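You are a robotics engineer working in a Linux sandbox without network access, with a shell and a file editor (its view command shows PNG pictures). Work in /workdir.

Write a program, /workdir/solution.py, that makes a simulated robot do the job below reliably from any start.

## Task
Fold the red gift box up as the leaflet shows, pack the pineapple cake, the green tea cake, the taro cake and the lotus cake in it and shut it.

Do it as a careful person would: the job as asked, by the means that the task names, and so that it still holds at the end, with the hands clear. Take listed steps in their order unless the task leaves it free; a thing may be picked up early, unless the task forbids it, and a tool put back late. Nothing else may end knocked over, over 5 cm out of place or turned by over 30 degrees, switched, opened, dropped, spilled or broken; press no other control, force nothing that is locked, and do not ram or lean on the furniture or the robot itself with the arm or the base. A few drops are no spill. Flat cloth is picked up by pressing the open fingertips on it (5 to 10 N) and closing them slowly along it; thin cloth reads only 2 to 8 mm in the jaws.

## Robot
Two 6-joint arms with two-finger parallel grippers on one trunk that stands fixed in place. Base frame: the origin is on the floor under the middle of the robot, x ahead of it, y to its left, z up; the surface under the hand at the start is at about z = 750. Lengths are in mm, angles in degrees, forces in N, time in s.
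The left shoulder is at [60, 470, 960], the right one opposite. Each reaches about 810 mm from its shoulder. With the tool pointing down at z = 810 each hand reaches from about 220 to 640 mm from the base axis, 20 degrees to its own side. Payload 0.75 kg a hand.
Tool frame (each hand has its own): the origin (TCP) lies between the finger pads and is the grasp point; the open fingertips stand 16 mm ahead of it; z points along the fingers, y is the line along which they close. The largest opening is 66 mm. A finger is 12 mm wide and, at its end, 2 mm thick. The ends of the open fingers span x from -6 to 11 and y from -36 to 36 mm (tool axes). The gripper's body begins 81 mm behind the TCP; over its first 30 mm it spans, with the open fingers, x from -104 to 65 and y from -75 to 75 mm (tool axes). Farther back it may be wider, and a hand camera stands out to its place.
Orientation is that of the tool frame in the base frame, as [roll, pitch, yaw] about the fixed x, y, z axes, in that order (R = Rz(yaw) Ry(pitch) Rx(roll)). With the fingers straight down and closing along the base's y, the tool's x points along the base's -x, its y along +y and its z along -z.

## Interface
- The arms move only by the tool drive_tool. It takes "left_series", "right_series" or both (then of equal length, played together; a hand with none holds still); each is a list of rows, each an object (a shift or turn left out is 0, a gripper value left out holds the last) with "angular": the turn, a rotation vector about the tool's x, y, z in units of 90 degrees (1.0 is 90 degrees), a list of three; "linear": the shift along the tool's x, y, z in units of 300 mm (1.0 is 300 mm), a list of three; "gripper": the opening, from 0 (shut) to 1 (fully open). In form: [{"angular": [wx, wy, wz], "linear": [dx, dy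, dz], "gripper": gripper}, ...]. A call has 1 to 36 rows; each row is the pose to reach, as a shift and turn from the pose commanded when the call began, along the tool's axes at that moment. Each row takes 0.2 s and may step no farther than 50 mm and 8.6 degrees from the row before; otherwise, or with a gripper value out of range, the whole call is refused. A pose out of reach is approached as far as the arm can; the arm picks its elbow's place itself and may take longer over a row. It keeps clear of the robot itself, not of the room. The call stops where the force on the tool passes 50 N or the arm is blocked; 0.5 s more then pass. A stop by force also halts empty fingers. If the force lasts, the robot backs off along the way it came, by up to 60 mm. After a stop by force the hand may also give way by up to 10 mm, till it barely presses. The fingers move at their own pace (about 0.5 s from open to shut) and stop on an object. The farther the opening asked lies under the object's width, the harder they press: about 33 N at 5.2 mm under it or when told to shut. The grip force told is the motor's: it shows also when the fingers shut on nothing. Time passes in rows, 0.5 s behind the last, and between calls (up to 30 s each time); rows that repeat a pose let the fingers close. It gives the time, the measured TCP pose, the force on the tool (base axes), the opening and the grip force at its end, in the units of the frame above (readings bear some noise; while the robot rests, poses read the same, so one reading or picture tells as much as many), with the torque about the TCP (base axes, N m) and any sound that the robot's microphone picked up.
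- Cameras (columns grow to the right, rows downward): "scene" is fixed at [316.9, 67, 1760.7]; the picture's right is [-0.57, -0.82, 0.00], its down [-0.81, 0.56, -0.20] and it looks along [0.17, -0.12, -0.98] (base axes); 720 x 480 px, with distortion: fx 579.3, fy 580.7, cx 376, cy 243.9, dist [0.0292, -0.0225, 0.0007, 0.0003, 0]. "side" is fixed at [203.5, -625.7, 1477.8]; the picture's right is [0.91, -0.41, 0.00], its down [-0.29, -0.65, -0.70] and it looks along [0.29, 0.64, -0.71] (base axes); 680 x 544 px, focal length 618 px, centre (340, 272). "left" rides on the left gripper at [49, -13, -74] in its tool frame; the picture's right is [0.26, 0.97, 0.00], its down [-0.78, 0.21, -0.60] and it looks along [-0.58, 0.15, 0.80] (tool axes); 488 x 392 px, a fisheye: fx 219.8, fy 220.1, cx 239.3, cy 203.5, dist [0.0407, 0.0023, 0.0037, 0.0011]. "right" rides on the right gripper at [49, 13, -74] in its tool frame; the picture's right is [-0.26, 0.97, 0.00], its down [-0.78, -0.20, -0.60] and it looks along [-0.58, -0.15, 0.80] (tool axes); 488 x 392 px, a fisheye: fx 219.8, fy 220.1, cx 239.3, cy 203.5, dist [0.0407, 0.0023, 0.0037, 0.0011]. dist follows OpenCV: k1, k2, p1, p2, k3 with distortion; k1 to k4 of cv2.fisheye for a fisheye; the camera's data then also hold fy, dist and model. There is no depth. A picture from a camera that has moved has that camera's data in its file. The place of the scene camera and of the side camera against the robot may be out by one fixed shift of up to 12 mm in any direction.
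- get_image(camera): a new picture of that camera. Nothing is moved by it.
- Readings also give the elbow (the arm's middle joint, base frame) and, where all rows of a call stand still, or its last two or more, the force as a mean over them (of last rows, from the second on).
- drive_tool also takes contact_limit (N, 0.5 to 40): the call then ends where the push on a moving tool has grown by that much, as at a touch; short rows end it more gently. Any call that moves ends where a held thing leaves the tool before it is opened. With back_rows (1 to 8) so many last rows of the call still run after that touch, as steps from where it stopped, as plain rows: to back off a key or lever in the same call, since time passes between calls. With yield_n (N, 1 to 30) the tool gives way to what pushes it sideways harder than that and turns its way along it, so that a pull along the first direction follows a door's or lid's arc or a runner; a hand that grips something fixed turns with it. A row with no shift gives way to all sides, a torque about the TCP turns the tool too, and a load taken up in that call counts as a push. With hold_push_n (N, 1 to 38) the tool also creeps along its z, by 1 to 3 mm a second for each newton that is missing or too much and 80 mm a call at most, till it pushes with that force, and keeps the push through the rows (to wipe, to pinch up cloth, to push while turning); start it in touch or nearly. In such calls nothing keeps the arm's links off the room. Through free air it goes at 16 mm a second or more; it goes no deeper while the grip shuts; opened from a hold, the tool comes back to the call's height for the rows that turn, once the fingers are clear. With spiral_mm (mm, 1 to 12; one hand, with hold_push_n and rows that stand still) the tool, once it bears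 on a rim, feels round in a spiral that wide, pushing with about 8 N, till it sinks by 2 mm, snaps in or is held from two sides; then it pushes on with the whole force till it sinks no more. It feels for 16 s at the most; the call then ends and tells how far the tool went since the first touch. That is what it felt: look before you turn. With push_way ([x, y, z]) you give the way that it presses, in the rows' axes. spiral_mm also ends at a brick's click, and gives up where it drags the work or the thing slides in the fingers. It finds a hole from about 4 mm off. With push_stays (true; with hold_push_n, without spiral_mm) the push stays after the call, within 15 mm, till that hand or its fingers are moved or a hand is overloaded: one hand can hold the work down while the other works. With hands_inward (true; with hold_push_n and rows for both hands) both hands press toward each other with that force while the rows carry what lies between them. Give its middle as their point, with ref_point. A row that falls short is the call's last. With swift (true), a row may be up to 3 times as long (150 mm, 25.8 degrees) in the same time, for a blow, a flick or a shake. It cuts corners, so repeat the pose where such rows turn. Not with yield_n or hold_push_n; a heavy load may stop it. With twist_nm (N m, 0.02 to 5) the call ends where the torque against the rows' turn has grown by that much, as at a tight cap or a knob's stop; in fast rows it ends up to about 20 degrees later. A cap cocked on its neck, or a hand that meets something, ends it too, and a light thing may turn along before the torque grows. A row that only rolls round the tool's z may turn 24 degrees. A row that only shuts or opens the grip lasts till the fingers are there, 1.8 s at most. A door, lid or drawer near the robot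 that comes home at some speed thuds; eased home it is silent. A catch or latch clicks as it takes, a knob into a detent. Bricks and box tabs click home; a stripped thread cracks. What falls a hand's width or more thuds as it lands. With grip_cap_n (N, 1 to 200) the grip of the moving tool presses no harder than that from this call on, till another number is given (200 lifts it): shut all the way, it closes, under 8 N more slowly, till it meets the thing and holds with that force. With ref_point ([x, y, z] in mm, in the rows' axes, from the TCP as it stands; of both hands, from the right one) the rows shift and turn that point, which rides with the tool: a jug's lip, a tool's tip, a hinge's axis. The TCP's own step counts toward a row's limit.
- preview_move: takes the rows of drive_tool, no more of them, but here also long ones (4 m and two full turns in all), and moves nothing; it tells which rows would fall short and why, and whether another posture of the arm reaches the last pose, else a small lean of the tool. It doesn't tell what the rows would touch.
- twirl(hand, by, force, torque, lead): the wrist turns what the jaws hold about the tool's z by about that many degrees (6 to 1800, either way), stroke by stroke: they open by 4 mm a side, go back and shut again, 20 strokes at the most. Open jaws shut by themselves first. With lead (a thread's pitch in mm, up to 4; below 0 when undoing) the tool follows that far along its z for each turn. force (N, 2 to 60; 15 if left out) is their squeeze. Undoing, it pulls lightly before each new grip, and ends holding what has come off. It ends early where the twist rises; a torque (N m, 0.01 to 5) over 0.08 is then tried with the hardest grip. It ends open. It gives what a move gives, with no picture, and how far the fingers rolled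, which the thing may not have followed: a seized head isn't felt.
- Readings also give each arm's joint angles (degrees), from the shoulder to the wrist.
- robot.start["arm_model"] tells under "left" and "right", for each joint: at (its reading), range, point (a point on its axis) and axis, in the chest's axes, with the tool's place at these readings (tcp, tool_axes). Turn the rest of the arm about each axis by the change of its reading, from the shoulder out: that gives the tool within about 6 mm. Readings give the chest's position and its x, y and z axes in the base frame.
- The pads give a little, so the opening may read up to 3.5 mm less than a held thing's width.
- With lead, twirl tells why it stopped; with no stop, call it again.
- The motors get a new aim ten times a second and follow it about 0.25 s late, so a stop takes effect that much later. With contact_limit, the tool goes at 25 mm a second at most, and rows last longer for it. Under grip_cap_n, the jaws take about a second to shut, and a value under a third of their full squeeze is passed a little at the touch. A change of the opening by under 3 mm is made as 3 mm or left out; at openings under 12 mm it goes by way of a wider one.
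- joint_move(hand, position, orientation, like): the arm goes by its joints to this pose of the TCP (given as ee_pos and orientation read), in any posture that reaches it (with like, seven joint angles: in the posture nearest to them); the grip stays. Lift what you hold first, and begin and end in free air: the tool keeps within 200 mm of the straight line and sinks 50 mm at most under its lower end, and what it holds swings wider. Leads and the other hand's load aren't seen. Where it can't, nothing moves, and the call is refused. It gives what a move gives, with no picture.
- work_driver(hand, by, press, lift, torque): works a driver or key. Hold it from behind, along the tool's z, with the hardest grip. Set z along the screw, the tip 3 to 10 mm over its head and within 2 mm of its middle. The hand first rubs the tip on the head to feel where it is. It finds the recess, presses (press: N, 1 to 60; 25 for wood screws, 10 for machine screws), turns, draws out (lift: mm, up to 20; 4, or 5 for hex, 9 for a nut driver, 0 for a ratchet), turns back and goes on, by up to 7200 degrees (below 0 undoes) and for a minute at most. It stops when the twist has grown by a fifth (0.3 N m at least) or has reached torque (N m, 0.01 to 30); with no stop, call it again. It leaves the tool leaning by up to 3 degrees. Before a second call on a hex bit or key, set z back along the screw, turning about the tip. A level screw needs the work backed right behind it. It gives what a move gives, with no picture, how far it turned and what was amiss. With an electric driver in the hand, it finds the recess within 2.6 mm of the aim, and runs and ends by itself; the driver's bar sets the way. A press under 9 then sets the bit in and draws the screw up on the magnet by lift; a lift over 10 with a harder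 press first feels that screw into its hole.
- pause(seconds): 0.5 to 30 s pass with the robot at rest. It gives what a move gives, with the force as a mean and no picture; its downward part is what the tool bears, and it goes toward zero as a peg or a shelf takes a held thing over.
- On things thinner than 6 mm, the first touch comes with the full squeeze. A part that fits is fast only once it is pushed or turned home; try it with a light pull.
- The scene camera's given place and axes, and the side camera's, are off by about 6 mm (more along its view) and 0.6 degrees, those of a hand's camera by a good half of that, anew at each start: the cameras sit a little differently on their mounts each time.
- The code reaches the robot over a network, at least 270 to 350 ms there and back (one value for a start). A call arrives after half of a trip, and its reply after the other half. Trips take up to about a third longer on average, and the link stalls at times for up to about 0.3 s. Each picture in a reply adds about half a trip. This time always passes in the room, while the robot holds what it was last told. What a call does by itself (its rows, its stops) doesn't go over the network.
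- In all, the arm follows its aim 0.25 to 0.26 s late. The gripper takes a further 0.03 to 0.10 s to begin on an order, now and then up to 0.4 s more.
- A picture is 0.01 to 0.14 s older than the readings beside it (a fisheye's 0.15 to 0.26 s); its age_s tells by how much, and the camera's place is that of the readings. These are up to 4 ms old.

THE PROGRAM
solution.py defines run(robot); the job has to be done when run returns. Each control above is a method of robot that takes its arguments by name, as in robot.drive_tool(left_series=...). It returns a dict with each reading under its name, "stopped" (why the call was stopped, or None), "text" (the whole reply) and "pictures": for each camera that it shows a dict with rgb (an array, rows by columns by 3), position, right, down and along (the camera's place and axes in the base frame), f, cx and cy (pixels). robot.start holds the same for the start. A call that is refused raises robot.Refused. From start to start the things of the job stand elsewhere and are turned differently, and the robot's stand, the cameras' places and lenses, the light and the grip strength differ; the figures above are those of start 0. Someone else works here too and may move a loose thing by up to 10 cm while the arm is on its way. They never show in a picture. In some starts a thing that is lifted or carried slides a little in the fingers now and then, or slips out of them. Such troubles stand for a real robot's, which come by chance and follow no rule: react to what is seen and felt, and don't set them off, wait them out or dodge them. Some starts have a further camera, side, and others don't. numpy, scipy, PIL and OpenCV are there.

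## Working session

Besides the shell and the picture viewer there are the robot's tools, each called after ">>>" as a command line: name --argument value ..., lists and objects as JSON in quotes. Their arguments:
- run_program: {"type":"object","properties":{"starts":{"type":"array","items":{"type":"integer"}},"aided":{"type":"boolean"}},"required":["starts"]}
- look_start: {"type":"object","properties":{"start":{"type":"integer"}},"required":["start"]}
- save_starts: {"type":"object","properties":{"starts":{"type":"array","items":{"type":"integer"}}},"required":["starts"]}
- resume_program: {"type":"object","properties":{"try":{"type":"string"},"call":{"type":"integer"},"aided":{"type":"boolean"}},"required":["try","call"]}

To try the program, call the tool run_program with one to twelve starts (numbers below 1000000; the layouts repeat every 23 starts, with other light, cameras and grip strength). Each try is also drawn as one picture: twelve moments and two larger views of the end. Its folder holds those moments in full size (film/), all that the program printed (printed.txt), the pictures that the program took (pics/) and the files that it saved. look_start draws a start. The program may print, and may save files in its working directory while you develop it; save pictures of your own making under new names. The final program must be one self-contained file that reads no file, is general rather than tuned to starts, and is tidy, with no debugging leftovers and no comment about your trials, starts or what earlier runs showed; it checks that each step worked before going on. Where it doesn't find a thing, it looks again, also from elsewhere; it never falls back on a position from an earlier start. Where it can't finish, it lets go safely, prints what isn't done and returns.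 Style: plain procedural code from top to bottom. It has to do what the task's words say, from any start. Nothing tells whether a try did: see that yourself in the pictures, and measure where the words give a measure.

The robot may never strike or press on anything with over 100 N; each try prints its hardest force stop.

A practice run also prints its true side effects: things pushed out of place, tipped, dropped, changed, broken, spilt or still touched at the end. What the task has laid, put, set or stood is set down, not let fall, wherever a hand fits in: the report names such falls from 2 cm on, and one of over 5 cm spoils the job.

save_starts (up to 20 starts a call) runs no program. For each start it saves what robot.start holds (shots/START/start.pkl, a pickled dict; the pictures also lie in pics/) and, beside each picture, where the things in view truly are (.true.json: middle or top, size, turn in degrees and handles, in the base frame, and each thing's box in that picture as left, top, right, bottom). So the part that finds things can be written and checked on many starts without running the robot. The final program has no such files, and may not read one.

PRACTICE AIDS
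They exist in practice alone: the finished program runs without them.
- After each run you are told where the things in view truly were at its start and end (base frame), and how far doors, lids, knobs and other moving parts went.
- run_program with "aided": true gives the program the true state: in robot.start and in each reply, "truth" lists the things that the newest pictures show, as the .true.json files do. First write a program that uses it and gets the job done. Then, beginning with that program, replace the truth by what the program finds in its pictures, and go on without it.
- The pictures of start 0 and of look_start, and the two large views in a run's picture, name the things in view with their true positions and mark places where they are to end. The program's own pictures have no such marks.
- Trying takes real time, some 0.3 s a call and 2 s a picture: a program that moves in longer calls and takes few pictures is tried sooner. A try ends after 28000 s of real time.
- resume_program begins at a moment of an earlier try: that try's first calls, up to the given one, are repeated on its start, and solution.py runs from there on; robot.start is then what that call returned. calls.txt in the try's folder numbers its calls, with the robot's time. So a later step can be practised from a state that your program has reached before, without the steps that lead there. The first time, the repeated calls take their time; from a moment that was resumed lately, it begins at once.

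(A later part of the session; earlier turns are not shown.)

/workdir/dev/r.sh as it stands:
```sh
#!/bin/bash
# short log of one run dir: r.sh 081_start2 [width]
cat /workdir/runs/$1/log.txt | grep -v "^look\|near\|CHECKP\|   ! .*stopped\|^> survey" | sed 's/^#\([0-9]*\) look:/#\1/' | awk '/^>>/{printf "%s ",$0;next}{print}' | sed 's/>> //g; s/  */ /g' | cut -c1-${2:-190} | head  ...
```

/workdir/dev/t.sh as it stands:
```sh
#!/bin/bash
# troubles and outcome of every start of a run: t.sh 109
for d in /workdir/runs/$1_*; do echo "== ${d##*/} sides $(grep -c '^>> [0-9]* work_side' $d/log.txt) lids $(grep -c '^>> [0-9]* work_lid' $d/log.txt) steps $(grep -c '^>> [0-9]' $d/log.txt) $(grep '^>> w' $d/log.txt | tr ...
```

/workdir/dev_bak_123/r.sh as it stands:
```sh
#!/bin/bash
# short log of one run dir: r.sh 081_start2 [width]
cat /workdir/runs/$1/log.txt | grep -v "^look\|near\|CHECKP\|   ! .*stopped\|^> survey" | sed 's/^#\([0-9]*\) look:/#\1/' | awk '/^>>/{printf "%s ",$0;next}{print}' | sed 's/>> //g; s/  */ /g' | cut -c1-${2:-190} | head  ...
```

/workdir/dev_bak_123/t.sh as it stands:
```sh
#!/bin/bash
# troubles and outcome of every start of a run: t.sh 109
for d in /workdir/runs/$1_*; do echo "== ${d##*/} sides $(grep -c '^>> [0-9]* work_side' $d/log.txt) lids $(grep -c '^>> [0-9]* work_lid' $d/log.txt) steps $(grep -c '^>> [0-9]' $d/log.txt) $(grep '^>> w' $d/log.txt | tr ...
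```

>>> run_program --starts '[1006,1007,1008,1009,1010,1011,1012,1013]' --aided true

```text
start 1006: the program ran to its end; ended at 1303 s after 615 calls; force stops 0; side effects: none; picture: runs/127_start1006/film.png
truly, at the start (base frame, mm): red gift box middle [398.0, -67.0, 746.0], turned -10.0 degrees; pineapple cake middle [503.0, 246.0, 756.0], turned 95.0 degrees; red gift box inside top [399.0, -64.0, 748.0], turned -10.0 degrees; green tea cake middle [463.0, 370.0, 756.0], turned -115.0 degrees; taro cake middle [356.0, -219.0, 756.0], turned -178.0 degrees; lotus cake middle [415.0, -295.0, 756.0], turned 73.0 degrees; red gift box left lid wing middle [333.0, 108.0, 746.0], turned to 0.0 degrees (shut 90.0, open 0.0); red gift box lid middle [427.0, 89.0, 746.0], turned to -0.0 degrees (shut 90.0, open 0.0); red gift box left back ear middle [306.0, 30.0, 746.0], turned to 0.0 degrees (shut 90.0, open 0.0); red gift box tuck flap middle [441.0, 163.0, 746.0], turned to -0.0 degrees (shut 90.0, open 0.0); red gift box back wall middle [413.0, 12.0, 746.0], turned to -0.0 degrees (shut 90.0, open 0.0); red gift box left outer wall middle [285.0, -47.0, 746.0], turned to -0.0 degrees (shut 90.0, open 0.0); red gift box left wall top middle [256.0, -41.0, 746.0], turned to 0.0 degrees (shut 90.0, open 0.0); red gift box left front ear middle [277.0, -126.0, 746.0], turned to -0.0 degrees (shut 90.0, open 0.0); red gift box right lid wing middle [522.0, 73.0, 746.0], turned to 0.0 degrees (shut 90.0, open 0.0); red gift box left inner wall middle [227.0, -36.0, 746.0], turned to 0.0 degrees (shut 90.0, open 0.0)
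truly, at the end (base frame, mm): red gift box middle [430.0, 25.0, 746.0], turned 90.0 degrees; pineapple cake middle [466.0, 49.0, 759.0], turned 90.0 degrees; red gift box inside top [426.0, 25.0, 748.0], turned 90.0 degrees; green tea cake middle [428.0, 55.0, 759.0], turned -96.0 degrees; taro cake middle [466.0, -15.0, 759.0], turned 90.0 degrees; lotus cake middle [427.0, -14.0, 759.0], turned 93.0 degrees; red gift box right lid wing middle [366.0, 105.0, 855.0], turned to 82.6 degrees (shut 90.0, open 0.0); red gift box right wall top middle [431.0, 110.0, 799.0], turned to 93.3 degrees (shut 90.0, open 0.0); red gift box left lid wing middle [365.0, -54.0, 855.0], turned to 82.7 degrees (shut 90.0, open 0.0); red gift box right outer wall middle [431.0, 113.0, 773.0], turned to 89.5 degrees (shut 90.0, open 0.0); red gift box right back ear middle [400.0, 110.0, 771.0], turned to 89.5 degrees (shut 90.0, open 0.0); red gift box right front ear middle [461.0, 110.0, 771.0], turned to 89.5 degrees (shut 90.0, open 0.0); red gift box right inner wall middle [431.0, 106.0, 773.0], turned to 85.9 degrees (shut 90.0, open 0.0); red gift box tuck flap middle [329.0, 26.0, 912.0], turned to 44.4 degrees (shut 90.0, open 0.0); red gift box left wall top middle [429.0, -60.0, 799.0], turned to 93.1 degrees (shut 90.0, open 0.0); red gift box lid middle [349.0, 25.0, 845.0], turned to -29.4 degrees (shut 90.0, open 0.0)
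truly, parts that move: red gift box left lid wing turns from 90 (shut) to 0 (open) degrees: 0 at the start, -1.5 to 92.4 on the way, 82.7 at the end; red gift box lid turns from 90 (shut) to 0 (open) degrees: -0 at the start, -98.6 to 36 on the way, -29.4 at the end; red gift box left back ear turns from 90 (shut) to 0 (open) degrees: 0 at the start, -35.3 to 161.8 on the way, 89.5 at the end; red gift box tuck flap turns from 90 (shut) to 0 (open) degrees: -0 at the start, -0.8 to 54.4 on the way, 44.4 at the end; red gift box back wall turns from 90 (shut) to 0 (open) degrees: -0 at the start, -0 to 160.5 on the way, 89.5 at the end; red gift box left outer wall turns from 90 (shut) to 0 (open) degrees: -0 at the start, -0 to 90.5 on the way, 89.5 at the end; red gift box left wall top turns from 90 (shut) to 0 (open) degrees: 0 at the start, -2.7 to 94.8 on the way, 93.1 at the end; red gift box left front ear turns from 90 (shut) to 0 (open) degrees: -0 at the start, -49.3 to 153.3 on the way, 89.5 at the end

start 1007: the program ran to its end; ended at 1285 s after 616 calls; force stops 0; side effects: none; picture: runs/127_start1007/film.png
truly, at the start (base frame, mm): red gift box middle [437.0, -1.0, 752.0], turned 57.0 degrees; pineapple cake middle [522.0, 307.0, 761.0], turned 39.0 degrees; red gift box inside top [434.0, 1.0, 753.0], turned 57.0 degrees; green tea cake middle [449.0, 216.0, 761.0], turned -158.0 degrees; taro cake middle [458.0, -402.0, 761.0], turned -172.0 degrees; lotus cake middle [275.0, -227.0, 761.0], turned 37.0 degrees; red gift box tuck flap middle [240.0, 127.0, 752.0], turned to -0.0 degrees (shut 90.0, open 0.0); red gift box lid middle [303.0, 86.0, 752.0], turned to -0.0 degrees (shut 90.0, open 0.0); red gift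 box right lid wing middle [354.0, 167.0, 752.0], turned to 0.0 degrees (shut 90.0, open 0.0); red gift box left inner wall middle [343.0, -147.0, 752.0], turned to 0.0 degrees (shut 90.0, open 0.0); red gift box left wall top middle [358.0, -122.0, 752.0], turned to 0.0 degrees (shut 90.0, open 0.0); red gift box left lid wing middle [250.0, 5.0, 752.0], turned to 0.0 degrees (shut 90.0, open 0.0); red gift box left outer wall middle [375.0, -97.0, 752.0], turned to -0.0 degrees (shut 90.0, open 0.0); red gift box back wall middle [369.0, 43.0, 752.0], turned to -0.0 degrees (shut 90.0, open 0.0); red gift box left back ear middle [312.0, -49.0, 752.0], turned to 0.0 degrees (shut 90.0, open 0.0); red gift box left front ear middle [445.0, -135.0, 752.0], turned to -0.0 degrees (shut 90.0, open 0.0)
truly, at the end (base frame, mm): red gift box middle [423.0, 29.0, 752.0], turned 90.0 degrees; pineapple cake middle [458.0, 55.0, 764.0], turned 90.0 degrees; red gift box inside top [419.0, 29.0, 753.0], turned 90.0 degrees; green tea cake middle [422.0, 62.0, 764.0], turned -97.0 degrees; taro cake middle [459.0, -10.0, 764.0], turned -90.0 degrees; lotus cake middle [413.0, -8.0, 764.0], turned 92.0 degrees; red gift box right lid wing middle [359.0, 109.0, 861.0], turned to 80.1 degrees (shut 90.0, open 0.0); red gift box right wall top middle [422.0, 114.0, 805.0], turned to 93.2 degrees (shut 90.0, open 0.0); red gift box right outer wall middle [422.0, 117.0, 779.0], turned to 89.5 degrees (shut 90.0, open 0.0); red gift box right front ear middle [453.0, 114.0, 777.0], turned to 89.5 degrees (shut 90.0, open 0.0); red gift box right inner wall middle [422.0, 110.0, 779.0], turned to 86.1 degrees (shut 90.0, open 0.0); red gift box left lid wing middle [360.0, -52.0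, 861.0], turned to 81.1 degrees (shut 90.0, open 0.0); red gift box tuck flap middle [324.0, 28.0, 919.0], turned to 44.5 degrees (shut 90.0, open 0.0); red gift box left wall top middle [423.0, -56.0, 805.0], turned to 93.0 degrees (shut 90.0, open 0.0); red gift box lid middle [343.0, 28.0, 851.0], turned to -27.9 degrees (shut 90.0, open 0.0); red gift box left outer wall middle [423.0, -60.0, 779.0], turned to 89.5 degrees (shut 90.0, open 0.0)
truly, parts that move: red gift box tuck flap turns from 90 (shut) to 0 (open) degrees: -0 at the start, -1.4 to 53.2 on the way, 44.5 at the end; red gift box lid turns from 90 (shut) to 0 (open) degrees: -0 at the start, -98 to 35.5 on the way, -27.9 at the end; red gift box right lid wing turns from 90 (shut) to 0 (open) degrees: 0 at the start, 0 to 95.2 on the way, 80.1 at the end; red gift box left inner wall turns from 90 (shut) to 0 (open) degrees: 0 at the start, -0.4 to 114.1 on the way, 86.3 at the end; red gift box left wall top turns from 90 (shut) to 0 (open) degrees: 0 at the start, -2.7 to 94.9 on the way, 93 at the end; red gift box left lid wing turns from 90 (shut) to 0 (open) degrees: 0 at the start, 0 to 93.6 on the way, 81.1 at the end; red gift box left outer wall turns from 90 (shut) to 0 (open) degrees: -0 at the start, -0 to 90.5 on the way, 89.5 at the end; red gift box back wall turns from 90 (shut) to 0 (open) degrees: -0 at the start, -0 to 160.6 on the way, 89.3 at the end

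start 1008: the program ran to its end; ended at 1421 s after 661 calls; force stops 0; side effects: none; picture: runs/127_start1008/film.png
truly, at the start (base frame, mm): red gift box middle [295.0, -14.0, 749.0], turned -82.0 degrees; pineapple cake middle [372.0, 193.0, 759.0], turned 99.0 degrees; red gift box inside top [299.0, -13.0, 751.0], turned -82.0 degrees; green tea cake middle [584.0, 120.0, 759.0], turned -127.0 degrees; taro cake middle [403.0, -350.0, 759.0], turned 157.0 degrees; lotus cake middle [423.0, -210.0, 759.0], turned -5.0 degrees; red gift box left outer wall middle [278.0, 100.0, 749.0], turned to -0.0 degrees (shut 90.0, open 0.0); red gift box left wall top middle [274.0, 129.0, 749.0], turned to 0.0 degrees (shut 90.0, open 0.0); red gift box left front ear middle [201.0, 82.0, 749.0], turned to -0.0 degrees (shut 90.0, open 0.0); red gift box left back ear middle [358.0, 105.0, 749.0], turned to 0.0 degrees (shut 90.0, open 0.0); red gift box left inner wall middle [270.0, 158.0, 749.0], turned to 0.0 degrees (shut 90.0, open 0.0); red gift box front wall middle [216.0, -25.0, 749.0], turned to 0.0 degrees (shut 90.0, open 0.0); red gift box back wall middle [375.0, -2.0, 749.0], turned to -0.0 degrees (shut 90.0, open 0.0); red gift box right inner wall middle [320.0, -186.0, 749.0], turned to 0.0 degrees (shut 90.0, open 0.0); red gift box right wall top middle [316.0, -157.0, 749.0], turned to 0.0 degrees (shut 90.0, open 0.0); red gift box right outer wall middle [312.0, -128.0, 749.0], turned to -0.0 degrees (shut 90.0, open 0.0)
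truly, at the end (base frame, mm): red gift box middle [421.0, 16.0, 749.0], turned 87.0 degrees; pineapple cake middle [456.0, 67.0, 762.0], turned 87.0 degrees; red gift box inside top [417.0, 16.0, 751.0], turned 87.0 degrees; green tea cake middle [422.0, 68.0, 762.0], turned -94.0 degrees; taro cake middle [422.0, -5.0, 762.0], turned 87.0 degrees; lotus cake middle [455.0, -19.0, 762.0], turned -93.0 degrees; red gift box right lid wing middle [354.0, 116.0, 853.0], turned to 4.0 degrees (shut 90.0, open 0.0); red gift box left lid wing middle [343.0, -76.0, 852.0], turned to 0.7 degrees (shut 90.0, open 0.0); red gift box right wall top middle [425.0, 101.0, 802.0], turned to 92.8 degrees (shut 90.0, open 0.0); red gift box right outer wall middle [425.0, 105.0, 776.0], turned to 89.5 degrees (shut 90.0, open 0.0); red gift box right back ear middle [394.0, 103.0, 774.0], turned to 89.5 degrees (shut 90.0, open 0.0); red gift box right inner wall middle [425.0, 98.0, 776.0], turned to 86.4 degrees (shut 90.0, open 0.0); red gift box right front ear middle [455.0, 100.0, 775.0], turned to 89.5 degrees (shut 90.0, open 0.0); red gift box tuck flap middle [321.0, 21.0, 921.0], turned to 1.4 degrees (shut 90.0, open 0.0); red gift box left wall top middle [416.0, -69.0, 802.0], turned to 93.5 degrees (shut 90.0, open 0.0); red gift box left outer wall middle [416.0, -72.0, 776.0], turned to 89.5 degrees (shut 90.0, open 0.0)
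truly, parts that move: red gift box left outer wall turns from 90 (shut) to 0 (open) degrees: -0 at the start, -0 to 90.5 on the way, 89.5 at the end; red gift box left wall top turns from 90 (shut) to 0 (open) degrees: 0 at the start, -2.4 to 95.1 on the way, 93.5 at the end; red gift box left front ear turns from 90 (shut) to 0 (open) degrees: -0 at the start, -42.3 to 153.6 on the way, 89.5 at the end; red gift box left back ear turns from 90 (shut) to 0 (open) degrees: 0 at the start, -34.2 to 162.3 on the way, 89.5 at the end; red gift box left inner wall turns from 90 (shut) to 0 (open) degrees: 0 at the start, -0.2 to 117.1 on the way, 85.7 at the end; red gift box front wall turns from 90 (shut) to 0 (open) degrees: 0 at the start, 0 to 151.4 on the way, 89.6 at the end; red gift box back wall turns from 90 (shut) to 0 (open) degrees: -0 at the start, -1.1 to 160.2 on the way, 90.4 at the end; red gift box right inner wall turns from 90 (shut) to 0 (open) degrees: 0 at the start, -0.1 to 119.3 on the way, 86.4 at the end

start 1009: the program ran to its end; ended at 1344 s after 625 calls; force stops 0; side effects: none; picture: runs/127_start1009/film.png
truly, at the start (base frame, mm): red gift box middle [533.0, -2.0, 757.0], turned 87.0 degrees; pineapple cake middle [608.0, 274.0, 767.0], turned -134.0 degrees; red gift box inside top [529.0, -1.0, 759.0], turned 87.0 degrees; green tea cake middle [451.0, 363.0, 767.0], turned 13.0 degrees; taro cake middle [399.0, -216.0, 767.0], turned -5.0 degrees; lotus cake middle [672.0, -222.0, 767.0], turned -154.0 degrees; red gift box right lid wing middle [377.0, 102.0, 757.0], turned to 0.0 degrees (shut 90.0, open 0.0); red gift box right back ear middle [459.0, 110.0, 757.0], turned to 0.0 degrees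 (shut 90.0, open 0.0); red gift box right inner wall middle [541.0, 172.0, 757.0], turned to 0.0 degrees (shut 90.0, open 0.0); red gift box right wall top middle [540.0, 143.0, 757.0], turned to 0.0 degrees (shut 90.0, open 0.0); red gift box lid middle [374.0, 6.0, 757.0], turned to -0.0 degrees (shut 90.0, open 0.0); red gift box right outer wall middle [538.0, 113.0, 757.0], turned to -0.0 degrees (shut 90.0, open 0.0); red gift box tuck flap middle [299.0, 9.0, 757.0], turned to -0.0 degrees (shut 90.0, open 0.0); red gift box left lid wing middle [368.0, -90.0, 757.0], turned to 0.0 degrees (shut 90.0, open 0.0); red gift box back wall middle [452.0, 2.0, 757.0], turned to -0.0 degrees (shut 90.0, open 0.0); red gift box left back ear middle [449.0, -106.0, 757.0], turned to 0.0 degrees (shut 90.0, open 0.0)
truly, at the end (base frame, mm): red gift box middle [428.0, 27.0, 757.0], turned 91.0 degrees; pineapple cake middle [463.0, 74.0, 770.0], turned -89.0 degrees; red gift box inside top [424.0, 27.0, 759.0], turned 91.0 degrees; green tea cake middle [419.0, 56.0, 770.0], turned 92.0 degrees; taro cake middle [464.0, 6.0, 770.0], turned -89.0 degrees; lotus cake middle [426.0, -5.0, 770.0], turned -80.0 degrees; red gift box right lid wing middle [354.0, 122.0, 861.0], turned to 3.4 degrees (shut 90.0, open 0.0); red gift box right wall top middle [426.0, 112.0, 810.0], turned to 93.0 degrees (shut 90.0, open 0.0); red gift box left lid wing middle [357.0, -71.0, 860.0], turned to 1.2 degrees (shut 90.0, open 0.0); red gift box right outer wall middle [426.0, 116.0, 784.0], turned to 89.5 degrees (shut 90.0, open 0.0); red gift box right front ear middle [457.0, 113.0, 783.0], turned to 89.5 degrees (shut 90.0, open 0.0); red gift box right inner wall middle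 [426.0, 108.0, 784.0], turned to 86.3 degrees (shut 90.0, open 0.0); red gift box tuck flap middle [328.0, 25.0, 930.0], turned to 1.4 degrees (shut 90.0, open 0.0); red gift box left wall top middle [430.0, -58.0, 810.0], turned to 93.0 degrees (shut 90.0, open 0.0); red gift box lid middle [355.0, 25.0, 859.0], turned to -21.8 degrees (shut 90.0, open 0.0); red gift box left outer wall middle [430.0, -62.0, 784.0], turned to 89.5 degrees (shut 90.0, open 0.0)
truly, parts that move: red gift box right lid wing turns from 90 (shut) to 0 (open) degrees: 0 at the start, 0 to 3.4 on the way, 3.4 at the end; red gift box right back ear turns from 90 (shut) to 0 (open) degrees: 0 at the start, -53.7 to 164 on the way, 89.5 at the end; red gift box right inner wall turns from 90 (shut) to 0 (open) degrees: 0 at the start, -0.1 to 119.9 on the way, 86.3 at the end; red gift box right wall top turns from 90 (shut) to 0 (open) degrees: 0 at the start, -2.6 to 94.7 on the way, 93 at the end; red gift box lid turns from 90 (shut) to 0 (open) degrees: -0 at the start, -90.4 to 35.1 on the way, -21.8 at the end; red gift box right outer wall turns from 90 (shut) to 0 (open) degrees: -0 at the start, -0 to 90.5 on the way, 89.5 at the end; red gift box tuck flap turns from 90 (shut) to 0 (open) degrees: -0 at the start, -1.5 to 3.1 on the way, 1.4 at the end; red gift box left lid wing turns from 90 (shut) to 0 (open) degrees: 0 at the start, 0 to 1.3 on the way, 1.2 at the end

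start 1010: the program ran to its end; ended at 1371 s after 658 calls; force stops 0; side effects: none; picture: runs/127_start1010/film.png
truly, at the start (base frame, mm): red gift box middle [356.0, 37.0, 748.0], turned -89.0 degrees; pineapple cake middle [311.0, 292.0, 757.0], turned -75.0 degrees; red gift box inside top [360.0, 37.0, 749.0], turned -89.0 degrees; green tea cake middle [508.0, 267.0, 757.0], turned 103.0 degrees; taro cake middle [426.0, -216.0, 757.0], turned -149.0 degrees; lotus cake middle [440.0, -312.0, 757.0], turned -125.0 degrees; red gift box right front ear middle [280.0, -73.0, 748.0], turned to -0.0 degrees (shut 90.0, open 0.0); red gift box right outer wall middle [359.0, -78.0, 748.0], turned to -0.0 degrees (shut 90.0, open 0.0); red gift box right wall top middle [359.0, -108.0, 748.0], turned to 0.0 degrees (shut 90.0, open 0.0); red gift box left inner wall middle [353.0, 211.0, 748.0], turned to 0.0 degrees (shut 90.0, open 0.0); red gift box left wall top middle [353.0, 182.0, 748.0], turned to 0.0 degrees (shut 90.0, open 0.0); red gift box right inner wall middle [360.0, -137.0, 748.0], turned to 0.0 degrees (shut 90.0, open 0.0); red gift box left outer wall middle [354.0, 152.0, 748.0], turned to -0.0 degrees (shut 90.0, open 0.0); red gift box front wall middle [276.0, 35.0, 748.0], turned to 0.0 degrees (shut 90.0, open 0.0); red gift box left back ear middle [433.0, 147.0, 748.0], turned to 0.0 degrees (shut 90.0, open 0.0); red gift box left front ear middle [275.0, 144.0, 748.0], turned to -0.0 degrees (shut 90.0, open 0.0)
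truly, at the end (base frame, mm): red gift box middle [422.0, 17.0, 748.0], turned 88.0 degrees; pineapple cake middle [460.0, 68.0, 760.0], turned -92.0 degrees; red gift box inside top [418.0, 17.0, 749.0], turned 88.0 degrees; green tea cake middle [426.0, 66.0, 760.0], turned 90.0 degrees; taro cake middle [458.0, 6.0, 760.0], turned -92.0 degrees; lotus cake middle [425.0, 0.0, 760.0], turned -92.0 degrees; red gift box right lid wing middle [354.0, 116.0, 851.0], turned to 3.6 degrees (shut 90.0, open 0.0); red gift box left lid wing middle [346.0, -76.0, 850.0], turned to 1.1 degrees (shut 90.0, open 0.0); red gift box right wall top middle [426.0, 102.0, 801.0], turned to 93.0 degrees (shut 90.0, open 0.0); red gift box right outer wall middle [426.0, 106.0, 775.0], turned to 89.5 degrees (shut 90.0, open 0.0); red gift box right back ear middle [395.0, 103.0, 773.0], turned to 89.5 degrees (shut 90.0, open 0.0); red gift box right inner wall middle [425.0, 99.0, 774.0], turned to 86.2 degrees (shut 90.0, open 0.0); red gift box right front ear middle [456.0, 101.0, 773.0], turned to 89.5 degrees (shut 90.0, open 0.0); red gift box tuck flap middle [322.0, 21.0, 919.0], turned to 1.4 degrees (shut 90.0, open 0.0); red gift box left wall top middle [419.0, -68.0, 801.0], turned to 93.1 degrees (shut 90.0, open 0.0); red gift box left outer wall middle [419.0, -71.0, 775.0], turned to 89.5 degrees (shut 90.0, open 0.0)
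truly, parts that move: red gift box right front ear turns from 90 (shut) to 0 (open) degrees: -0 at the start, -36.6 to 154 on the way, 89.5 at the end; red gift box right outer wall turns from 90 (shut) to 0 (open) degrees: -0 at the start, -0 to 90.5 on the way, 89.5 at the end; red gift box right wall top turns from 90 (shut) to 0 (open) degrees: 0 at the start, -2.6 to 94.9 on the way, 93 at the end; red gift box left inner wall turns from 90 (shut) to 0 (open) degrees: 0 at the start, -0.4 to 111.7 on the way, 86.2 at the end; red gift box left wall top turns from 90 (shut) to 0 (open) degrees: 0 at the start, -2.8 to 95.1 on the way, 93.1 at the end; red gift box right inner wall turns from 90 (shut) to 0 (open) degrees: 0 at the start, 0 to 120 on the way, 86.2 at the end; red gift box left outer wall turns from 90 (shut) to 0 (open) degrees: -0 at the start, -1.8 to 90.5 on the way, 89.5 at the end; red gift box front wall turns from 90 (shut) to 0 (open) degrees: 0 at the start, 0 to 150.3 on the way, 89.5 at the end

start 1011: the program ran to its end; ended at 1563 s after 750 calls; force stops 0; side effects: none; picture: runs/127_start1011/film.png
truly, at the start (base frame, mm): red gift box middle [432.0, 128.0, 745.0], turned -70.0 degrees; pineapple cake middle [367.0, 468.0, 755.0], turned -24.0 degrees; red gift box inside top [436.0, 129.0, 747.0], turned -70.0 degrees; green tea cake middle [472.0, 367.0, 755.0], turned 139.0 degrees; taro cake middle [489.0, -266.0, 755.0], turned -170.0 degrees; lotus cake middle [620.0, -178.0, 755.0], turned -137.0 degrees; red gift box right front ear middle [395.0, -1.0, 745.0], turned to -0.0 degrees (shut 90.0, open 0.0); red gift box left inner wall middle [372.0, 292.0, 745.0], turned to 0.0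 degrees (shut 90.0, open 0.0); red gift box left wall top middle [382.0, 264.0, 745.0], turned to 0.0 degrees (shut 90.0, open 0.0); red gift box left outer wall middle [393.0, 236.0, 745.0], turned to -0.0 degrees (shut 90.0, open 0.0); red gift box right wall top middle [481.0, -8.0, 745.0], turned to 0.0 degrees (shut 90.0, open 0.0); red gift box right inner wall middle [491.0, -36.0, 745.0], turned to 0.0 degrees (shut 90.0, open 0.0); red gift box left back ear middle [469.0, 257.0, 745.0], turned to 0.0 degrees (shut 90.0, open 0.0); red gift box right outer wall middle [471.0, 20.0, 745.0], turned to -0.0 degrees (shut 90.0, open 0.0); red gift box left front ear middle [321.0, 203.0, 745.0], turned to -0.0 degrees (shut 90.0, open 0.0); red gift box front wall middle [357.0, 101.0, 745.0], turned to 0.0 degrees (shut 90.0, open 0.0)
truly, at the end (base frame, mm): red gift box right wall top middle [424.0, 117.0, 798.0], turned to 92.3 degrees (shut 90.0, open 0.0); red gift box left wall top middle [427.0, -54.0, 798.0], turned to 92.3 degrees (shut 90.0, open 0.0); red gift box right lid wing middle [427.0, 109.0, 788.0], turned to 88.4 degrees (shut 90.0, open 0.0); red gift box left lid wing middle [430.0, -46.0, 788.0], turned to 88.4 degrees (shut 90.0, open 0.0); red gift box right outer wall middle [424.0, 120.0, 772.0], turned to 89.5 degrees (shut 90.0, open 0.0); red gift box left outer wall middle [427.0, -57.0, 772.0], turned to 89.5 degrees (shut 90.0, open 0.0); red gift box right inner wall middle [424.0, 113.0, 772.0], turned to 86.9 degrees (shut 90.0, open 0.0); red gift box left inner wall middle [427.0, -50.0, 772.0], turned to 86.9 degrees (shut 90.0, open 0.0); red gift box lid middle [424.0, 32.0, 807.0], turned to 79.0 degrees (shut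 90.0, open 0.0); red gift box tuck flap middle [476.0, 32.0, 793.0], turned to 98.6 degrees (shut 90.0, open 0.0); red gift box back wall middle [372.0, 31.0, 772.0], turned to 91.4 degrees (shut 90.0, open 0.0); red gift box front wall middle [479.0, 33.0, 772.0], turned to 89.5 degrees (shut 90.0, open 0.0); leaflet middle [802.0, 57.0, 877.0], turned -91.0 degrees
truly, parts that move: red gift box right front ear turns from 90 (shut) to 0 (open) degrees: -0 at the start, -36.8 to 153.7 on the way, 89.4 at the end; red gift box left inner wall turns from 90 (shut) to 0 (open) degrees: 0 at the start, -0.1 to 132.2 on the way, 86.9 at the end; red gift box left wall top turns from 90 (shut) to 0 (open) degrees: 0 at the start, -2.8 to 94.9 on the way, 92.3 at the end; red gift box left outer wall turns from 90 (shut) to 0 (open) degrees: -0 at the start, -0 to 90.6 on the way, 89.5 at the end; red gift box right wall top turns from 90 (shut) to 0 (open) degrees: 0 at the start, -0.3 to 94.8 on the way, 92.3 at the end; red gift box right inner wall turns from 90 (shut) to 0 (open) degrees: 0 at the start, -0.1 to 130.6 on the way, 86.9 at the end; red gift box left back ear turns from 90 (shut) to 0 (open) degrees: 0 at the start, -33.8 to 158.1 on the way, 89.5 at the end; red gift box right outer wall turns from 90 (shut) to 0 (open) degrees: -0 at the start, -0 to 90.6 on the way, 89.5 at the end

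start 1012: the program ran to its end; ended at 493 s after 240 calls; force stops 0; side effects: cake taro broken; picture: runs/127_start1012/film.png
truly, at the start (base frame, mm): red gift box middle [452.0, -95.0, 751.0], turned 48.0 degrees; pineapple cake middle [509.0, 319.0, 761.0], turned 73.0 degrees; red gift box inside top [449.0, -92.0, 753.0], turned 48.0 degrees; green tea cake middle [607.0, 136.0, 761.0], turned 119.0 degrees; taro cake middle [537.0, -279.0, 761.0], turned -132.0 degrees; lotus cake middle [505.0, -383.0, 761.0], turned -37.0 degrees; red gift box left wall top middle [355.0, -203.0, 751.0], turned to 0.0 degrees (shut 90.0, open 0.0); red gift box left inner wall middle [336.0, -225.0, 751.0], turned to 0.0 degrees (shut 90.0, open 0.0); red gift box left outer wall middle [375.0, -180.0, 751.0], turned to -0.0 degrees (shut 90.0, open 0.0); red gift box left front ear middle [439.0, -228.0, 751.0], turned to -0.0 degrees (shut 90.0, open 0.0); red gift box tuck flap middle [277.0, 62.0, 751.0], turned to -0.0 degrees (shut 90.0, open 0.0); red gift box left back ear middle [321.0, -123.0, 751.0], turned to 0.0 degrees (shut 90.0, open 0.0); red gift box lid middle [333.0, 12.0, 751.0], turned to -0.0 degrees (shut 90.0, open 0.0); red gift box front wall middle [512.0, -148.0, 751.0], turned to 0.0 degrees (shut 90.0, open 0.0); red gift box right lid wing middle [397.0, 84.0, 751.0], turned to 0.0 degrees (shut 90.0, open 0.0); red gift box left lid wing middle [268.0, -59.0, 751.0], turned to 0.0 degrees (shut 90.0, open 0.0)
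truly, at the end (base frame, mm): red gift box middle [394.0, 36.0, 751.0], turned 2.0 degrees; pineapple cake middle [509.0, 319.0, 761.0], turned 73.0 degrees; red gift box inside top [394.0, 40.0, 753.0], turned 2.0 degrees; green tea cake middle [368.0, 334.0, 761.0], turned 118.0 degrees; taro cake middle [339.0, -374.0, 761.0], turned -131.0 degrees; lotus cake middle [505.0, -383.0, 761.0], turned -37.0 degrees; red gift box tuck flap middle [387.0, 262.0, 797.0], turned to 0.6 degrees (shut 90.0, open 0.0); red gift box lid middle [389.0, 192.0, 770.0], turned to 20.9 degrees (shut 90.0, open 0.0); red gift box right lid wing middle [485.0, 196.0, 770.0], turned to 0.0 degrees (shut 90.0, open 0.0); red gift box left lid wing middle [293.0, 190.0, 770.0], turned to 0.0 degrees (shut 90.0, open 0.0); red gift box back wall middle [391.0, 117.0, 751.0], turned to -0.0 degrees (shut 90.0, open 0.0); red gift box right back ear middle [500.0, 119.0, 751.0], turned to 0.1 degrees (shut 90.0, open 0.0); red gift box left back ear middle [283.0, 112.0, 751.0], turned to 0.2 degrees (shut 90.0, open 0.0)
truly, parts that move: red gift box left wall top turns from 90 (shut) to 0 (open) degrees: 0 at the start, 0 to 0 on the way, -0 at the end; red gift box left inner wall turns from 90 (shut) to 0 (open) degrees: 0 at the start, 0 to 0 on the way, -0 at the end; red gift box left outer wall turns from 90 (shut) to 0 (open) degrees: -0 at the start, -0 to 0.1 on the way, 0.1 at the end; red gift box left front ear turns from 90 (shut) to 0 (open) degrees: -0 at the start, -0 to -0 on the way, 0 at the end; red gift box tuck flap turns from 90 (shut) to 0 (open) degrees: -0 at the start, -0 to 0.6 on the way, 0.6 at the end; red gift box left back ear turns from 90 (shut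) to 0 (open) degrees: 0 at the start, 0 to 0.2 on the way, 0.2 at the end; red gift box lid turns from 90 (shut) to 0 (open) degrees: -0 at the start, -0 to 26.4 on the way, 20.9 at the end; red gift box front wall turns from 90 (shut) to 0 (open) degrees: 0 at the start, 0 to 0.1 on the way, 0 at the end

start 1013: the program ran to its end; ended at 1396 s after 662 calls; force stops 0; side effects: none; picture: runs/127_start1013/film.png
truly, at the start (base frame, mm): red gift box middle [420.0, 152.0, 755.0], turned -68.0 degrees; pineapple cake middle [378.0, 407.0, 765.0], turned 60.0 degrees; red gift box inside top [423.0, 154.0, 757.0], turned -68.0 degrees; green tea cake middle [503.0, 407.0, 765.0], turned 59.0 degrees; taro cake middle [390.0, -126.0, 765.0], turned 23.0 degrees; lotus cake middle [570.0, -81.0, 765.0], turned 90.0 degrees; red gift box left inner wall middle [356.0, 314.0, 755.0], turned to 0.0 degrees (shut 90.0, open 0.0); red gift box left wall top middle [367.0, 287.0, 755.0], turned to 0.0 degrees (shut 90.0, open 0.0); red gift box left outer wall middle [378.0, 259.0, 755.0], turned to -0.0 degrees (shut 90.0, open 0.0); red gift box right front ear middle [386.0, 22.0, 755.0], turned to -0.0 degrees (shut 90.0, open 0.0); red gift box left front ear middle [306.0, 224.0, 755.0], turned to -0.0 degrees (shut 90.0, open 0.0); red gift box left back ear middle [454.0, 282.0, 755.0], turned to 0.0 degrees (shut 90.0, open 0.0); red gift box front wall middle [345.0, 123.0, 755.0], turned to 0.0 degrees (shut 90.0, open 0.0); red gift box right outer wall middle [462.0, 45.0, 755.0], turned to -0.0 degrees (shut 90.0, open 0.0); red gift box right wall top middle [473.0, 17.0, 755.0], turned to 0.0 degrees (shut 90.0, open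 0.0); red gift box right inner wall middle [484.0, -10.0, 755.0], turned to 0.0 degrees (shut 90.0, open 0.0)
truly, at the end (base frame, mm): red gift box middle [421.0, 22.0, 755.0], turned 89.0 degrees; pineapple cake middle [453.0, 73.0, 768.0], turned 88.0 degrees; red gift box inside top [417.0, 22.0, 757.0], turned 89.0 degrees; green tea cake middle [416.0, 73.0, 768.0], turned 86.0 degrees; taro cake middle [457.0, 0.0, 768.0], turned -91.0 degrees; lotus cake middle [421.0, -22.0, 768.0], turned 96.0 degrees; red gift box right lid wing middle [353.0, 119.0, 859.0], turned to 1.4 degrees (shut 90.0, open 0.0); red gift box right wall top middle [423.0, 107.0, 808.0], turned to 93.4 degrees (shut 90.0, open 0.0); red gift box left lid wing middle [348.0, -73.0, 859.0], turned to -1.2 degrees (shut 90.0, open 0.0); red gift box right outer wall middle [423.0, 110.0, 782.0], turned to 89.5 degrees (shut 90.0, open 0.0); red gift box right back ear middle [393.0, 107.0, 781.0], turned to 89.5 degrees (shut 90.0, open 0.0); red gift box right front ear middle [454.0, 106.0, 781.0], turned to 89.5 degrees (shut 90.0, open 0.0); red gift box right inner wall middle [423.0, 103.0, 782.0], turned to 85.8 degrees (shut 90.0, open 0.0); red gift box tuck flap middle [328.0, 24.0, 930.0], turned to 1.3 degrees (shut 90.0, open 0.0); red gift box left wall top middle [419.0, -64.0, 808.0], turned to 92.4 degrees (shut 90.0, open 0.0); red gift box lid middle [351.0, 23.0, 858.0], turned to -18.8 degrees (shut 90.0, open 0.0)
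truly, parts that move: red gift box left inner wall turns from 90 (shut) to 0 (open) degrees: 0 at the start, -0.2 to 107.6 on the way, 86.9 at the end; red gift box left wall top turns from 90 (shut) to 0 (open) degrees: 0 at the start, 0 to 95.1 on the way, 92.4 at the end; red gift box left outer wall turns from 90 (shut) to 0 (open) degrees: -0 at the start, -0 to 90.5 on the way, 89.5 at the end; red gift box right front ear turns from 90 (shut) to 0 (open) degrees: -0 at the start, -44.6 to 154.7 on the way, 89.5 at the end; red gift box left front ear turns from 90 (shut) to 0 (open) degrees: -0 at the start, -44.6 to 154.4 on the way, 89.5 at the end; red gift box left back ear turns from 90 (shut) to 0 (open) degrees: 0 at the start, -35.7 to 161.5 on the way, 89.5 at the end; red gift box front wall turns from 90 (shut) to 0 (open) degrees: 0 at the start, 0 to 151.9 on the way, 89.6 at the end; red gift box right outer wall turns from 90 (shut) to 0 (open) degrees: -0 at the start, -0 to 90.5 on the way, 89.5 at the end
```

```bash
cd /workdir/dev && ./t.sh 127
```

```text
== 127_start1006 sides 6 lids 0 steps 41  w 8.3 w 16.9
TROUBLE the lid's flaps don't stay folded ['shut_lid:1771', 'fold_flaps:1766']
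Not done: shut the lid.
== 127_start1007 sides 6 lids 0 steps 41  w 18.4 w 18.5
TROUBLE the lid's flaps don't stay folded ['shut_lid:1771', 'fold_flaps:1766']
Not done: shut the lid.
== 127_start1008 sides 6 lids 0 steps 43  w 18.3 w 17.6
TROUBLE the lid's flaps don't stay folded ['shut_lid:1771', 'fold_flaps:1766']
Not done: shut the lid.
== 127_start1009 sides 6 lids 0 steps 41  w 8.3 w 18.8
TROUBLE the lid's flaps don't stay folded ['shut_lid:1771', 'fold_flaps:1766']
Not done: shut the lid.
== 127_start1010 sides 6 lids 0 steps 43  w 8.4 w 18.1
TROUBLE the lid's flaps don't stay folded ['shut_lid:1771', 'fold_flaps:1766']
Not done: shut the lid.
== 127_start1011 sides 6 lids 1 steps 45  w 10.0 w 8.0
TROUBLE stopped in row 5 (right hand): the held thing left the tool ['park:1431', 'pick:1417']
The box is folded, packed and shut.
== 127_start1012 sides 0 lids 0 steps 14 
   ! 73 heard: crack
TROUBLE the front wall doesn't stay up ['raise_wall:1667']
Not done: raise the front wall; raise the back wall; turn th
== 127_start1013 sides 6 lids 0 steps 43  w 8.4 w 8.4
TROUBLE the lid's flaps don't stay folded ['shut_lid:1771', 'fold_flaps:1766']
Not done: shut the lid.
```

```bash
cd /workdir/dev && ./r.sh 127_start1008 150 | sed -n '8,70p' | grep -v "^found"; ./r.sh 127_start1012 150 | tail -16; cat l.py
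```

```text
180 fold_ears left + 180 turn_box #6 bear+=-26 | box 409 3 750 90 t0
195 work_ears left #7 bear+=84 fear+=79 | box 408 2 749 90 t0
211 fold_ears right - 211 work_ears right #8 bear-=84 fear-=78 | box 408 3 749 90 t0
227 fold_side left + 227 work_side left + #9 inner+=30 | box 407 2 749 90 t0
244 work_side left + #10 inner+=27 outer+=42 | box 406 3 749 91 t0
260 work_side left + w 18.3 ! 275 heard: click, click
#11 bear+=90 fear+=90 inner+=93 outer+=90 top+=87 | box 405 1 749 90 t0
288 fold_side right - 288 work_side right - #12 inner-=29 | box 405 5 749 91 t0
306 work_side right - #13 bear-=86 fear-=84 outer-=41 | box 404 8 749 90 t0
322 work_side right - w 17.6 ! 336 heard: click, click
#14 bear-=90 fear-=90 inner-=95 lid=-47 outer-=90 top-=85 | box 402 8 749 90 t0
347 press_tops 351 pack_cakes #15 inner+=86 inner-=85 top+=93 top-=95 | box 402 8 749 90 t0
357 pack lotus #16 | box 403 6 749 90 t0
384 pack taro #17 | box 403 7 749 90 t0
410 pack pineapple #18 | box 403 5 749 90 t0
441 pack green tea #19 | box 402 4 749 90 t0
468 shut_lid 468 bring #20 | box 429 26 749 90 t0
481 work_wing left wing+ #21 wing+=4 | box 418 16 749 88 t0
501 work_wing left wing+ #22 | box 414 8 749 84 t0
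524 bring #23 | box 429 27 749 91 t0
537 work_wing left wing+ #24 lid=-24 top-=94 | box 423 20 749 89 t0
557 work_wing left wing+ #25 | box 419 12 749 87 t0
577 work_wing left wing+ #26 | box 413 6 749 84 t0
597 bring #27 | box 429 27 749 90 t0
610 work_wing left wing+ #28 lid=-22 | box 426 21 749 89 t0
630 work_wing left wing+ #29 | box 421 16 749 87 t0
TROUBLE the lid's flaps don't stay folded ['shut_lid:1771', 'fold_flaps:1766']
#30 trouble: | box 421 16 749 87 t0
Not done: shut the lid.
2 find_blank 44 clear_bench found (8s, 8 pics) p[508. 316.] err [-1. -2.6] -1 g[604. 137.] err [-3.2 0.8] 0 t[ 539. -278.] err [1.9 0.7] 1 l[ 507. -38
54 park taro ! 73 heard: crack
74 park green tea 89 place_blank #0 | box 452 -95 751 48 t0
95 drag_blank #1 | box 397 -31 751 1 t0
106 raise_wall front 106 raise_lid left #2 lid=26 | box 397 -32 751 -1 t0
127 press_front_wall right #3 lid=21 | box 396 -20 751 0 t0
144 press_front_wall right #4 | box 396 -9 751 0 t0
161 press_front_wall right #5 | box 397 3 751 1 t0
178 press_front_wall right #6 | box 396 13 751 1 t0
195 press_front_wall right #7 | box 395 24 751 1 t0
212 press_front_wall right #8 | box 394 36 751 2 t0
TROUBLE the front wall doesn't stay up ['raise_wall:1667']
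#9 trouble: | box 394 36 751 2 t0
Not done: raise the front wall; raise the back wall; turn th


# ---------------------------------------------------------------- the lid

def lid_frame(panel, **folds):
    return STATE["box"] @ panel_frames({**STATE["folds"], **folds})[panel]


def astride(hand, frame, u, v, slant, off=0.0):
    """The fingertips on either side of a panel's plane, coming from the hand's own side."""
    s, a = SIDE[hand], np.radians(slant)
    return frame @ pose(axes([-s * np.cos(a), -np.sin(a), 0], [0, 45 - slant, 0]), [s * u, v, CARD / 2 + off])


def fold_wing(hand, name):
    """Lead a wing of the upright lid round its crease with one finger, while the other passes behind the lid."""
    def at(angle, radius=32):
        a = np.radians(angle)
        x, off = radius * np.cos(a) + 3.5 * np.sin(a), radius * np.sin(a) - 2 * np.cos(a)
        grip = 42 if angle < 100 else off + np.interp(angle, [120, 150], [8, 2])
        return astride(hand, lid_frame("lid"), 77 + x, 170, 25, off - grip / 2), grip

    start, end = min(STATE["folds"][name], 70) - 28, 157
    go(hand, shift(0, 0, 40) @ at(start, 70)[0], 42)
    move(hand, at(start, 70)[0], at(start)[0])
    settle(hand, 2)
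    angles = np.r_[np.linspace(start, end, 22), end, end, np.linspace(end, 88, 8)]
    send({hand: [(command_for(hand, at(a)[0], 3 * lid_frame(name, **{name: a})[:3, 2]), at(a)[1]) for a in angles]})
    move(hand, ARM[hand]["aim"] @ shift(0, 0, -70))
    STATE["folds"][name] = 90


def work_wing(hand, name):
    """One hand stands the lid upright and holds it across its flat tuck flap; the other folds its wing."""
    holder, rest = other(hand), STATE["folds"]["lid"]
    arc = [astride(holder, lid_frame("lid", lid=a), 5, 193, 78) for a in np.linspace(rest, 0, 6)]
    go(holder, arc[0] @ shift(0, 0, -110), 50)
    move(holder, arc[0])
    move(holder, grip=0)
    move(holder, *arc, speed=70, force=-10 * UP)
    STATE["folds"]["lid"] = 0
    fold_wing(hand, name)
    STATE["folds"]["lid"] = max(rest, -28)
    move(holder, astride(holder, lid_frame("lid"), 5, 193, 78), speed=70, force=-3 * UP)
    move(holder, grip=50)
    move(holder, ARM[holder]["aim"] @ shift(0, 0, -110))


def hold_tray():
    wall = touching("right", [-85, 0, 57], 38)
    go("right", shift(0, -10, 25) @ wall, 0)
    settle("right")
    move("right", wall, speed=30)
    move("right", force=-17 * UP)


def work_tuck():
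    """Take the tuck flap by its faces and turn it round its crease."""
    lid, tuck = STATE["folds"]["lid"], STATE["folds"]["tuck"]
    arc = [astride("left", lid_frame("tuck", lid=a, tuck=b), 0, 221, 68) for a, b in
           np.vstack([np.linspace((lid, tuck), (-48, 108), 10), np.linspace((-48, 108), (-30, 55), 5)])]
    hold_tray()
    go("left", arc[0] @ shift(0, 0, -90), 50)
    move("left", arc[0])
    settle("left", 2)
    move("left", grip=0)
    move("left", *arc, speed=70)
    move("left", grip=40)
    move("left", arc[-1] @ shift(0, 0, -70))
    let_go("right")
    STATE["folds"].update(lid=-30, tuck=55)


def lead_tuck():
    """Draw the lid down by its tuck flap with one fingertip, and lead that in behind the front wall.

    The fingertip works close to the hand that holds the tray, so that the tray doesn't turn."""
    def at(p, lean):
        R = turn(1, np.radians(lean))[:3, :3] @ axes([0, -0.58, -1], [0, -1, 0])
        return pose(R, p - 33 * R[:, 1] * np.sign(R[0, 1]) + 3 * UP)

    lid, tuck = STATE["folds"]["lid"], STATE["folds"]["tuck"]
    first = at(apply(lid_frame("tuck"), [-45, 244, -14]), 0)
    go("left", shift(0, 0, 70) @ first, 66)
    move("left", first)
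    settle("left")
    keys = np.array([(lid, tuck, 0, 0, 0), (min(lid + 35, 54), max(tuck, 62), 0, 0, 0), (56, 85, 6, 3, 1), (59, 109, 14, 5, 2),
                     (59, 109, 14, 5, 2), (70, 106, 16, 5, 2), (76, 102, 13, 0, 5)])
    rows = {hand: [] for hand in HANDS}
    for A, B in zip(keys, keys[1:]):
        for lid, tuck, lean, push, press in np.linspace(A, B, 4 + int(np.abs(B - A).max() / 4))[1:]:
            F = lid_frame("tuck", lid=lid, tuck=tuck)
            rows["left"].append((command_for("left", at(apply(F, [-45, 244, 0]), lean), push * F[:3, 2] - press * UP), 66))
            rows["right"].append((command_for("right", ARM["right"]["aim"], 0.7 * push * AHEAD - 17 * UP), 0))
    send(rows)


def work_lid():
    """One hand holds the tray while the other tucks the lid in; then the first presses the lid down."""
    hold_tray()
    lead_tuck()
    press_lid()


def press_lid():
    shut = touching("right", [-64, -10, 56], 38)
    move("right")
    move("right", shift(0, -26, 38) @ shut, shift(0, 0, 34) @ shut, shift(0, 0, 23) @ shut, speed=50)
    move("left", ARM["left"]["aim"] @ shift(0, 0, -90), speed=40)
    for z in (12, 6, 0):
        if tip_pose("right")[2, 3] > ARM["right"]["aim"][2, 3] + 11:
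            raise Trouble("the lid doesn't go down")
        move("right", shift(0, 0, z) @ shut, speed=25, force=(z - 12) * UP)
    let_go("right")
    STATE["folds"].update(lid=90, tuck=90)
```

```bash
cd /workdir/dev && grep "^look" ../runs/127_start1008/log.txt | sed -n '4,5p;21,26p' | sed 's/ [a-z]*[+-]=90//g' | cut -c1-200;  grep "^look" ../runs/127_start1006/log.txt | tail -9 | sed 's/ [a-z]*[+-]=90//g' | cut -c1-200; ./r.sh 127_start1006 150 | tail -13; ./r.sh 127_start1011 150 | tail -7; cat v.py | sed -n '/def update_box/,$p'
```

```text
look 0.83 (1s) box [360.4 -31.8 748.4] -1.9 moved [-1.  -2.5 -0.8] lid=25
look 0.83 (1s) box [362.2 -27.2 748.4] -2.1 moved [ 1.6  4.7 -0.3] fear+=-28 fear-=-29 front=79 lid=19
look 0.63 (2s) box [428.5  23.8 748.4] 89.7 moved [-1.2  1.5 -0.3] back=90 front=91 lid=-47
look 0.58 (2s) box [417.7  14.1 748.4] 88.0 moved [-9.8 10.8 -1.7] back=90 front=91 lid=-26 wing+=4
look 0.56 (2s) box [413.5   5.8 748.4] 84.0 moved [-8.5  4.  -4. ] back=90 front=91 lid=-24 wing+=4
look 0.56 (1s) box [428.3  24.5 748.4] 90.3 moved [-0.5  1.7  0.3] back=90 front=91 lid=-24 tuck=2 wing+=4
look 0.57 (2s) box [422.5  17.4 748.4] 88.5 moved [-7.1  5.8 -1.9] back=91 front=91 lid=-24 tuck=2 wing+=4
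look 0.57 (2s) box [417.9  10.  748.4] 86.2 moved [-7.5  4.4 -2.2] back=91 front=91 lid=-24 wing+=3
look 0.58 (2s) box [422.2   8.5 744.6] 85.4 moved [-16.2   7.4  -4.8] back=89 front=92 lid=-27 tuck=3 wing+=29
look 0.58 (2s) box [415.3   2.4 744.6] 84.3 moved [-6.6  6.4 -1. ] back=90 front=91 lid=-27 tuck=4 wing+=83
look 0.57 (2s) box [429.7  25.1 744.6] 90.2 moved [0.1 0.3 0.2] back=90 front=91 lid=-27 tuck=3 wing+=84
look 0.56 (2s) box [423.2  39.8 744.6] 96.4 moved [14.7  6.5  6.2] back=89 front=91 lid=-25 tuck=3 wing+=85 wing-=9
look 0.57 (2s) box [429.8  26.  744.6] 89.9 moved [ 1.   0.2 -0.1] back=89 front=91 lid=-25 tuck=3 wing+=84 wing-=9
look 0.56 (2s) box [425.2  40.1 744.6] 96.0 moved [14.1  4.6  6.1] back=90 front=91 lid=-24 tuck=3 wing+=85 wing-=23
look 0.57 (1s) box [431.   26.2 744.6] 89.4 moved [ 1.2 -1.  -0.6] back=90 front=91 lid=-24 tuck=3 wing+=84 wing-=23
look 0.57 (2s) box [428.7  31.4 744.6] 90.3 moved [5.2 2.3 0.9] back=90 front=91 lid=-25 tuck=3 wing+=82 wing-=83
look 0.56 (3s) box [428.5  31.3 744.6] 90.3 moved [-0.1  0.2 -0.1] back=89 front=91 lid=-29 tuck=46 wing+=81 wing-=83
431 shut_lid 431 bring #19 | box 430 19 746 90 t0
444 work_wing left wing+ #20 lid=-28 wing+=28 | box 423 2 746 85 t0
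464 work_wing left wing+ #21 wing+=83 | box 417 -4 746 84 t0
484 bring #22 | box 431 19 746 90 t0
497 work_wing right wing- #23 lid=-26 wing-=8 | box 425 33 746 96 t0
517 bring #24 | box 431 20 746 89 t0
530 work_wing right wing- #25 lid=-25 wing-=23 | box 426 34 746 95 t0
550 bring #26 | box 432 20 746 89 t0
563 work_wing right wing- #27 wing-=83 | box 430 25 746 90 t0
583 work_tuck #28 lid=-29 tuck=44 | box 430 25 746 90 t0
TROUBLE the lid's flaps don't stay folded ['shut_lid:1771', 'fold_flaps:1766']
#29 trouble: | box 430 25 746 90 t0
Not done: shut the lid.
633 work_wing right wing- #27 lid=-19 wing-=7 | box 413 41 745 101 t0
653 bring #28 | box 427 29 745 91 t0
666 work_wing right wing- #29 wing-=83 | box 427 29 745 91 t0
686 work_tuck #30 lid=-28 tuck=45 | box 427 29 745 91 t0
705 work_tuck #31 tuck=49 | box 427 30 745 91 t0
726 work_lid #32 back=91 front=90 lid=79 tuck=99 wing+=88 wing-=88 | box 425 32 745 91 t0
The box is folded, packed and shut.
def update_box(pics, groups):
    """Fit the box where it should be; if it fits poorly there, search for it all round."""
    STATE["loose"].update(*map(str.split, groups))
    fit = fit_box(pics, STATE["box"], groups)
    if fit[0] < 0.78:
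        folds = STATE["folds"]
        starts = [climb(pics, climb(pics, STATE["box"] @ turn(2, yaw), folds, 48), folds, 24) for yaw in np.radians(range(0, 360, 30))]
        starts.sort(key=lambda T: -overlap(pics, T, folds))
        elsewhere = max((fit_box(pics, T, groups) for T in starts[:3]), key=FIRST)
        if elsewhere[0] > fit[0] + 0.02:
            fit = elsewhere
    STATE["box"], STATE["folds"] = fit[1:]
    return fit[0]
```

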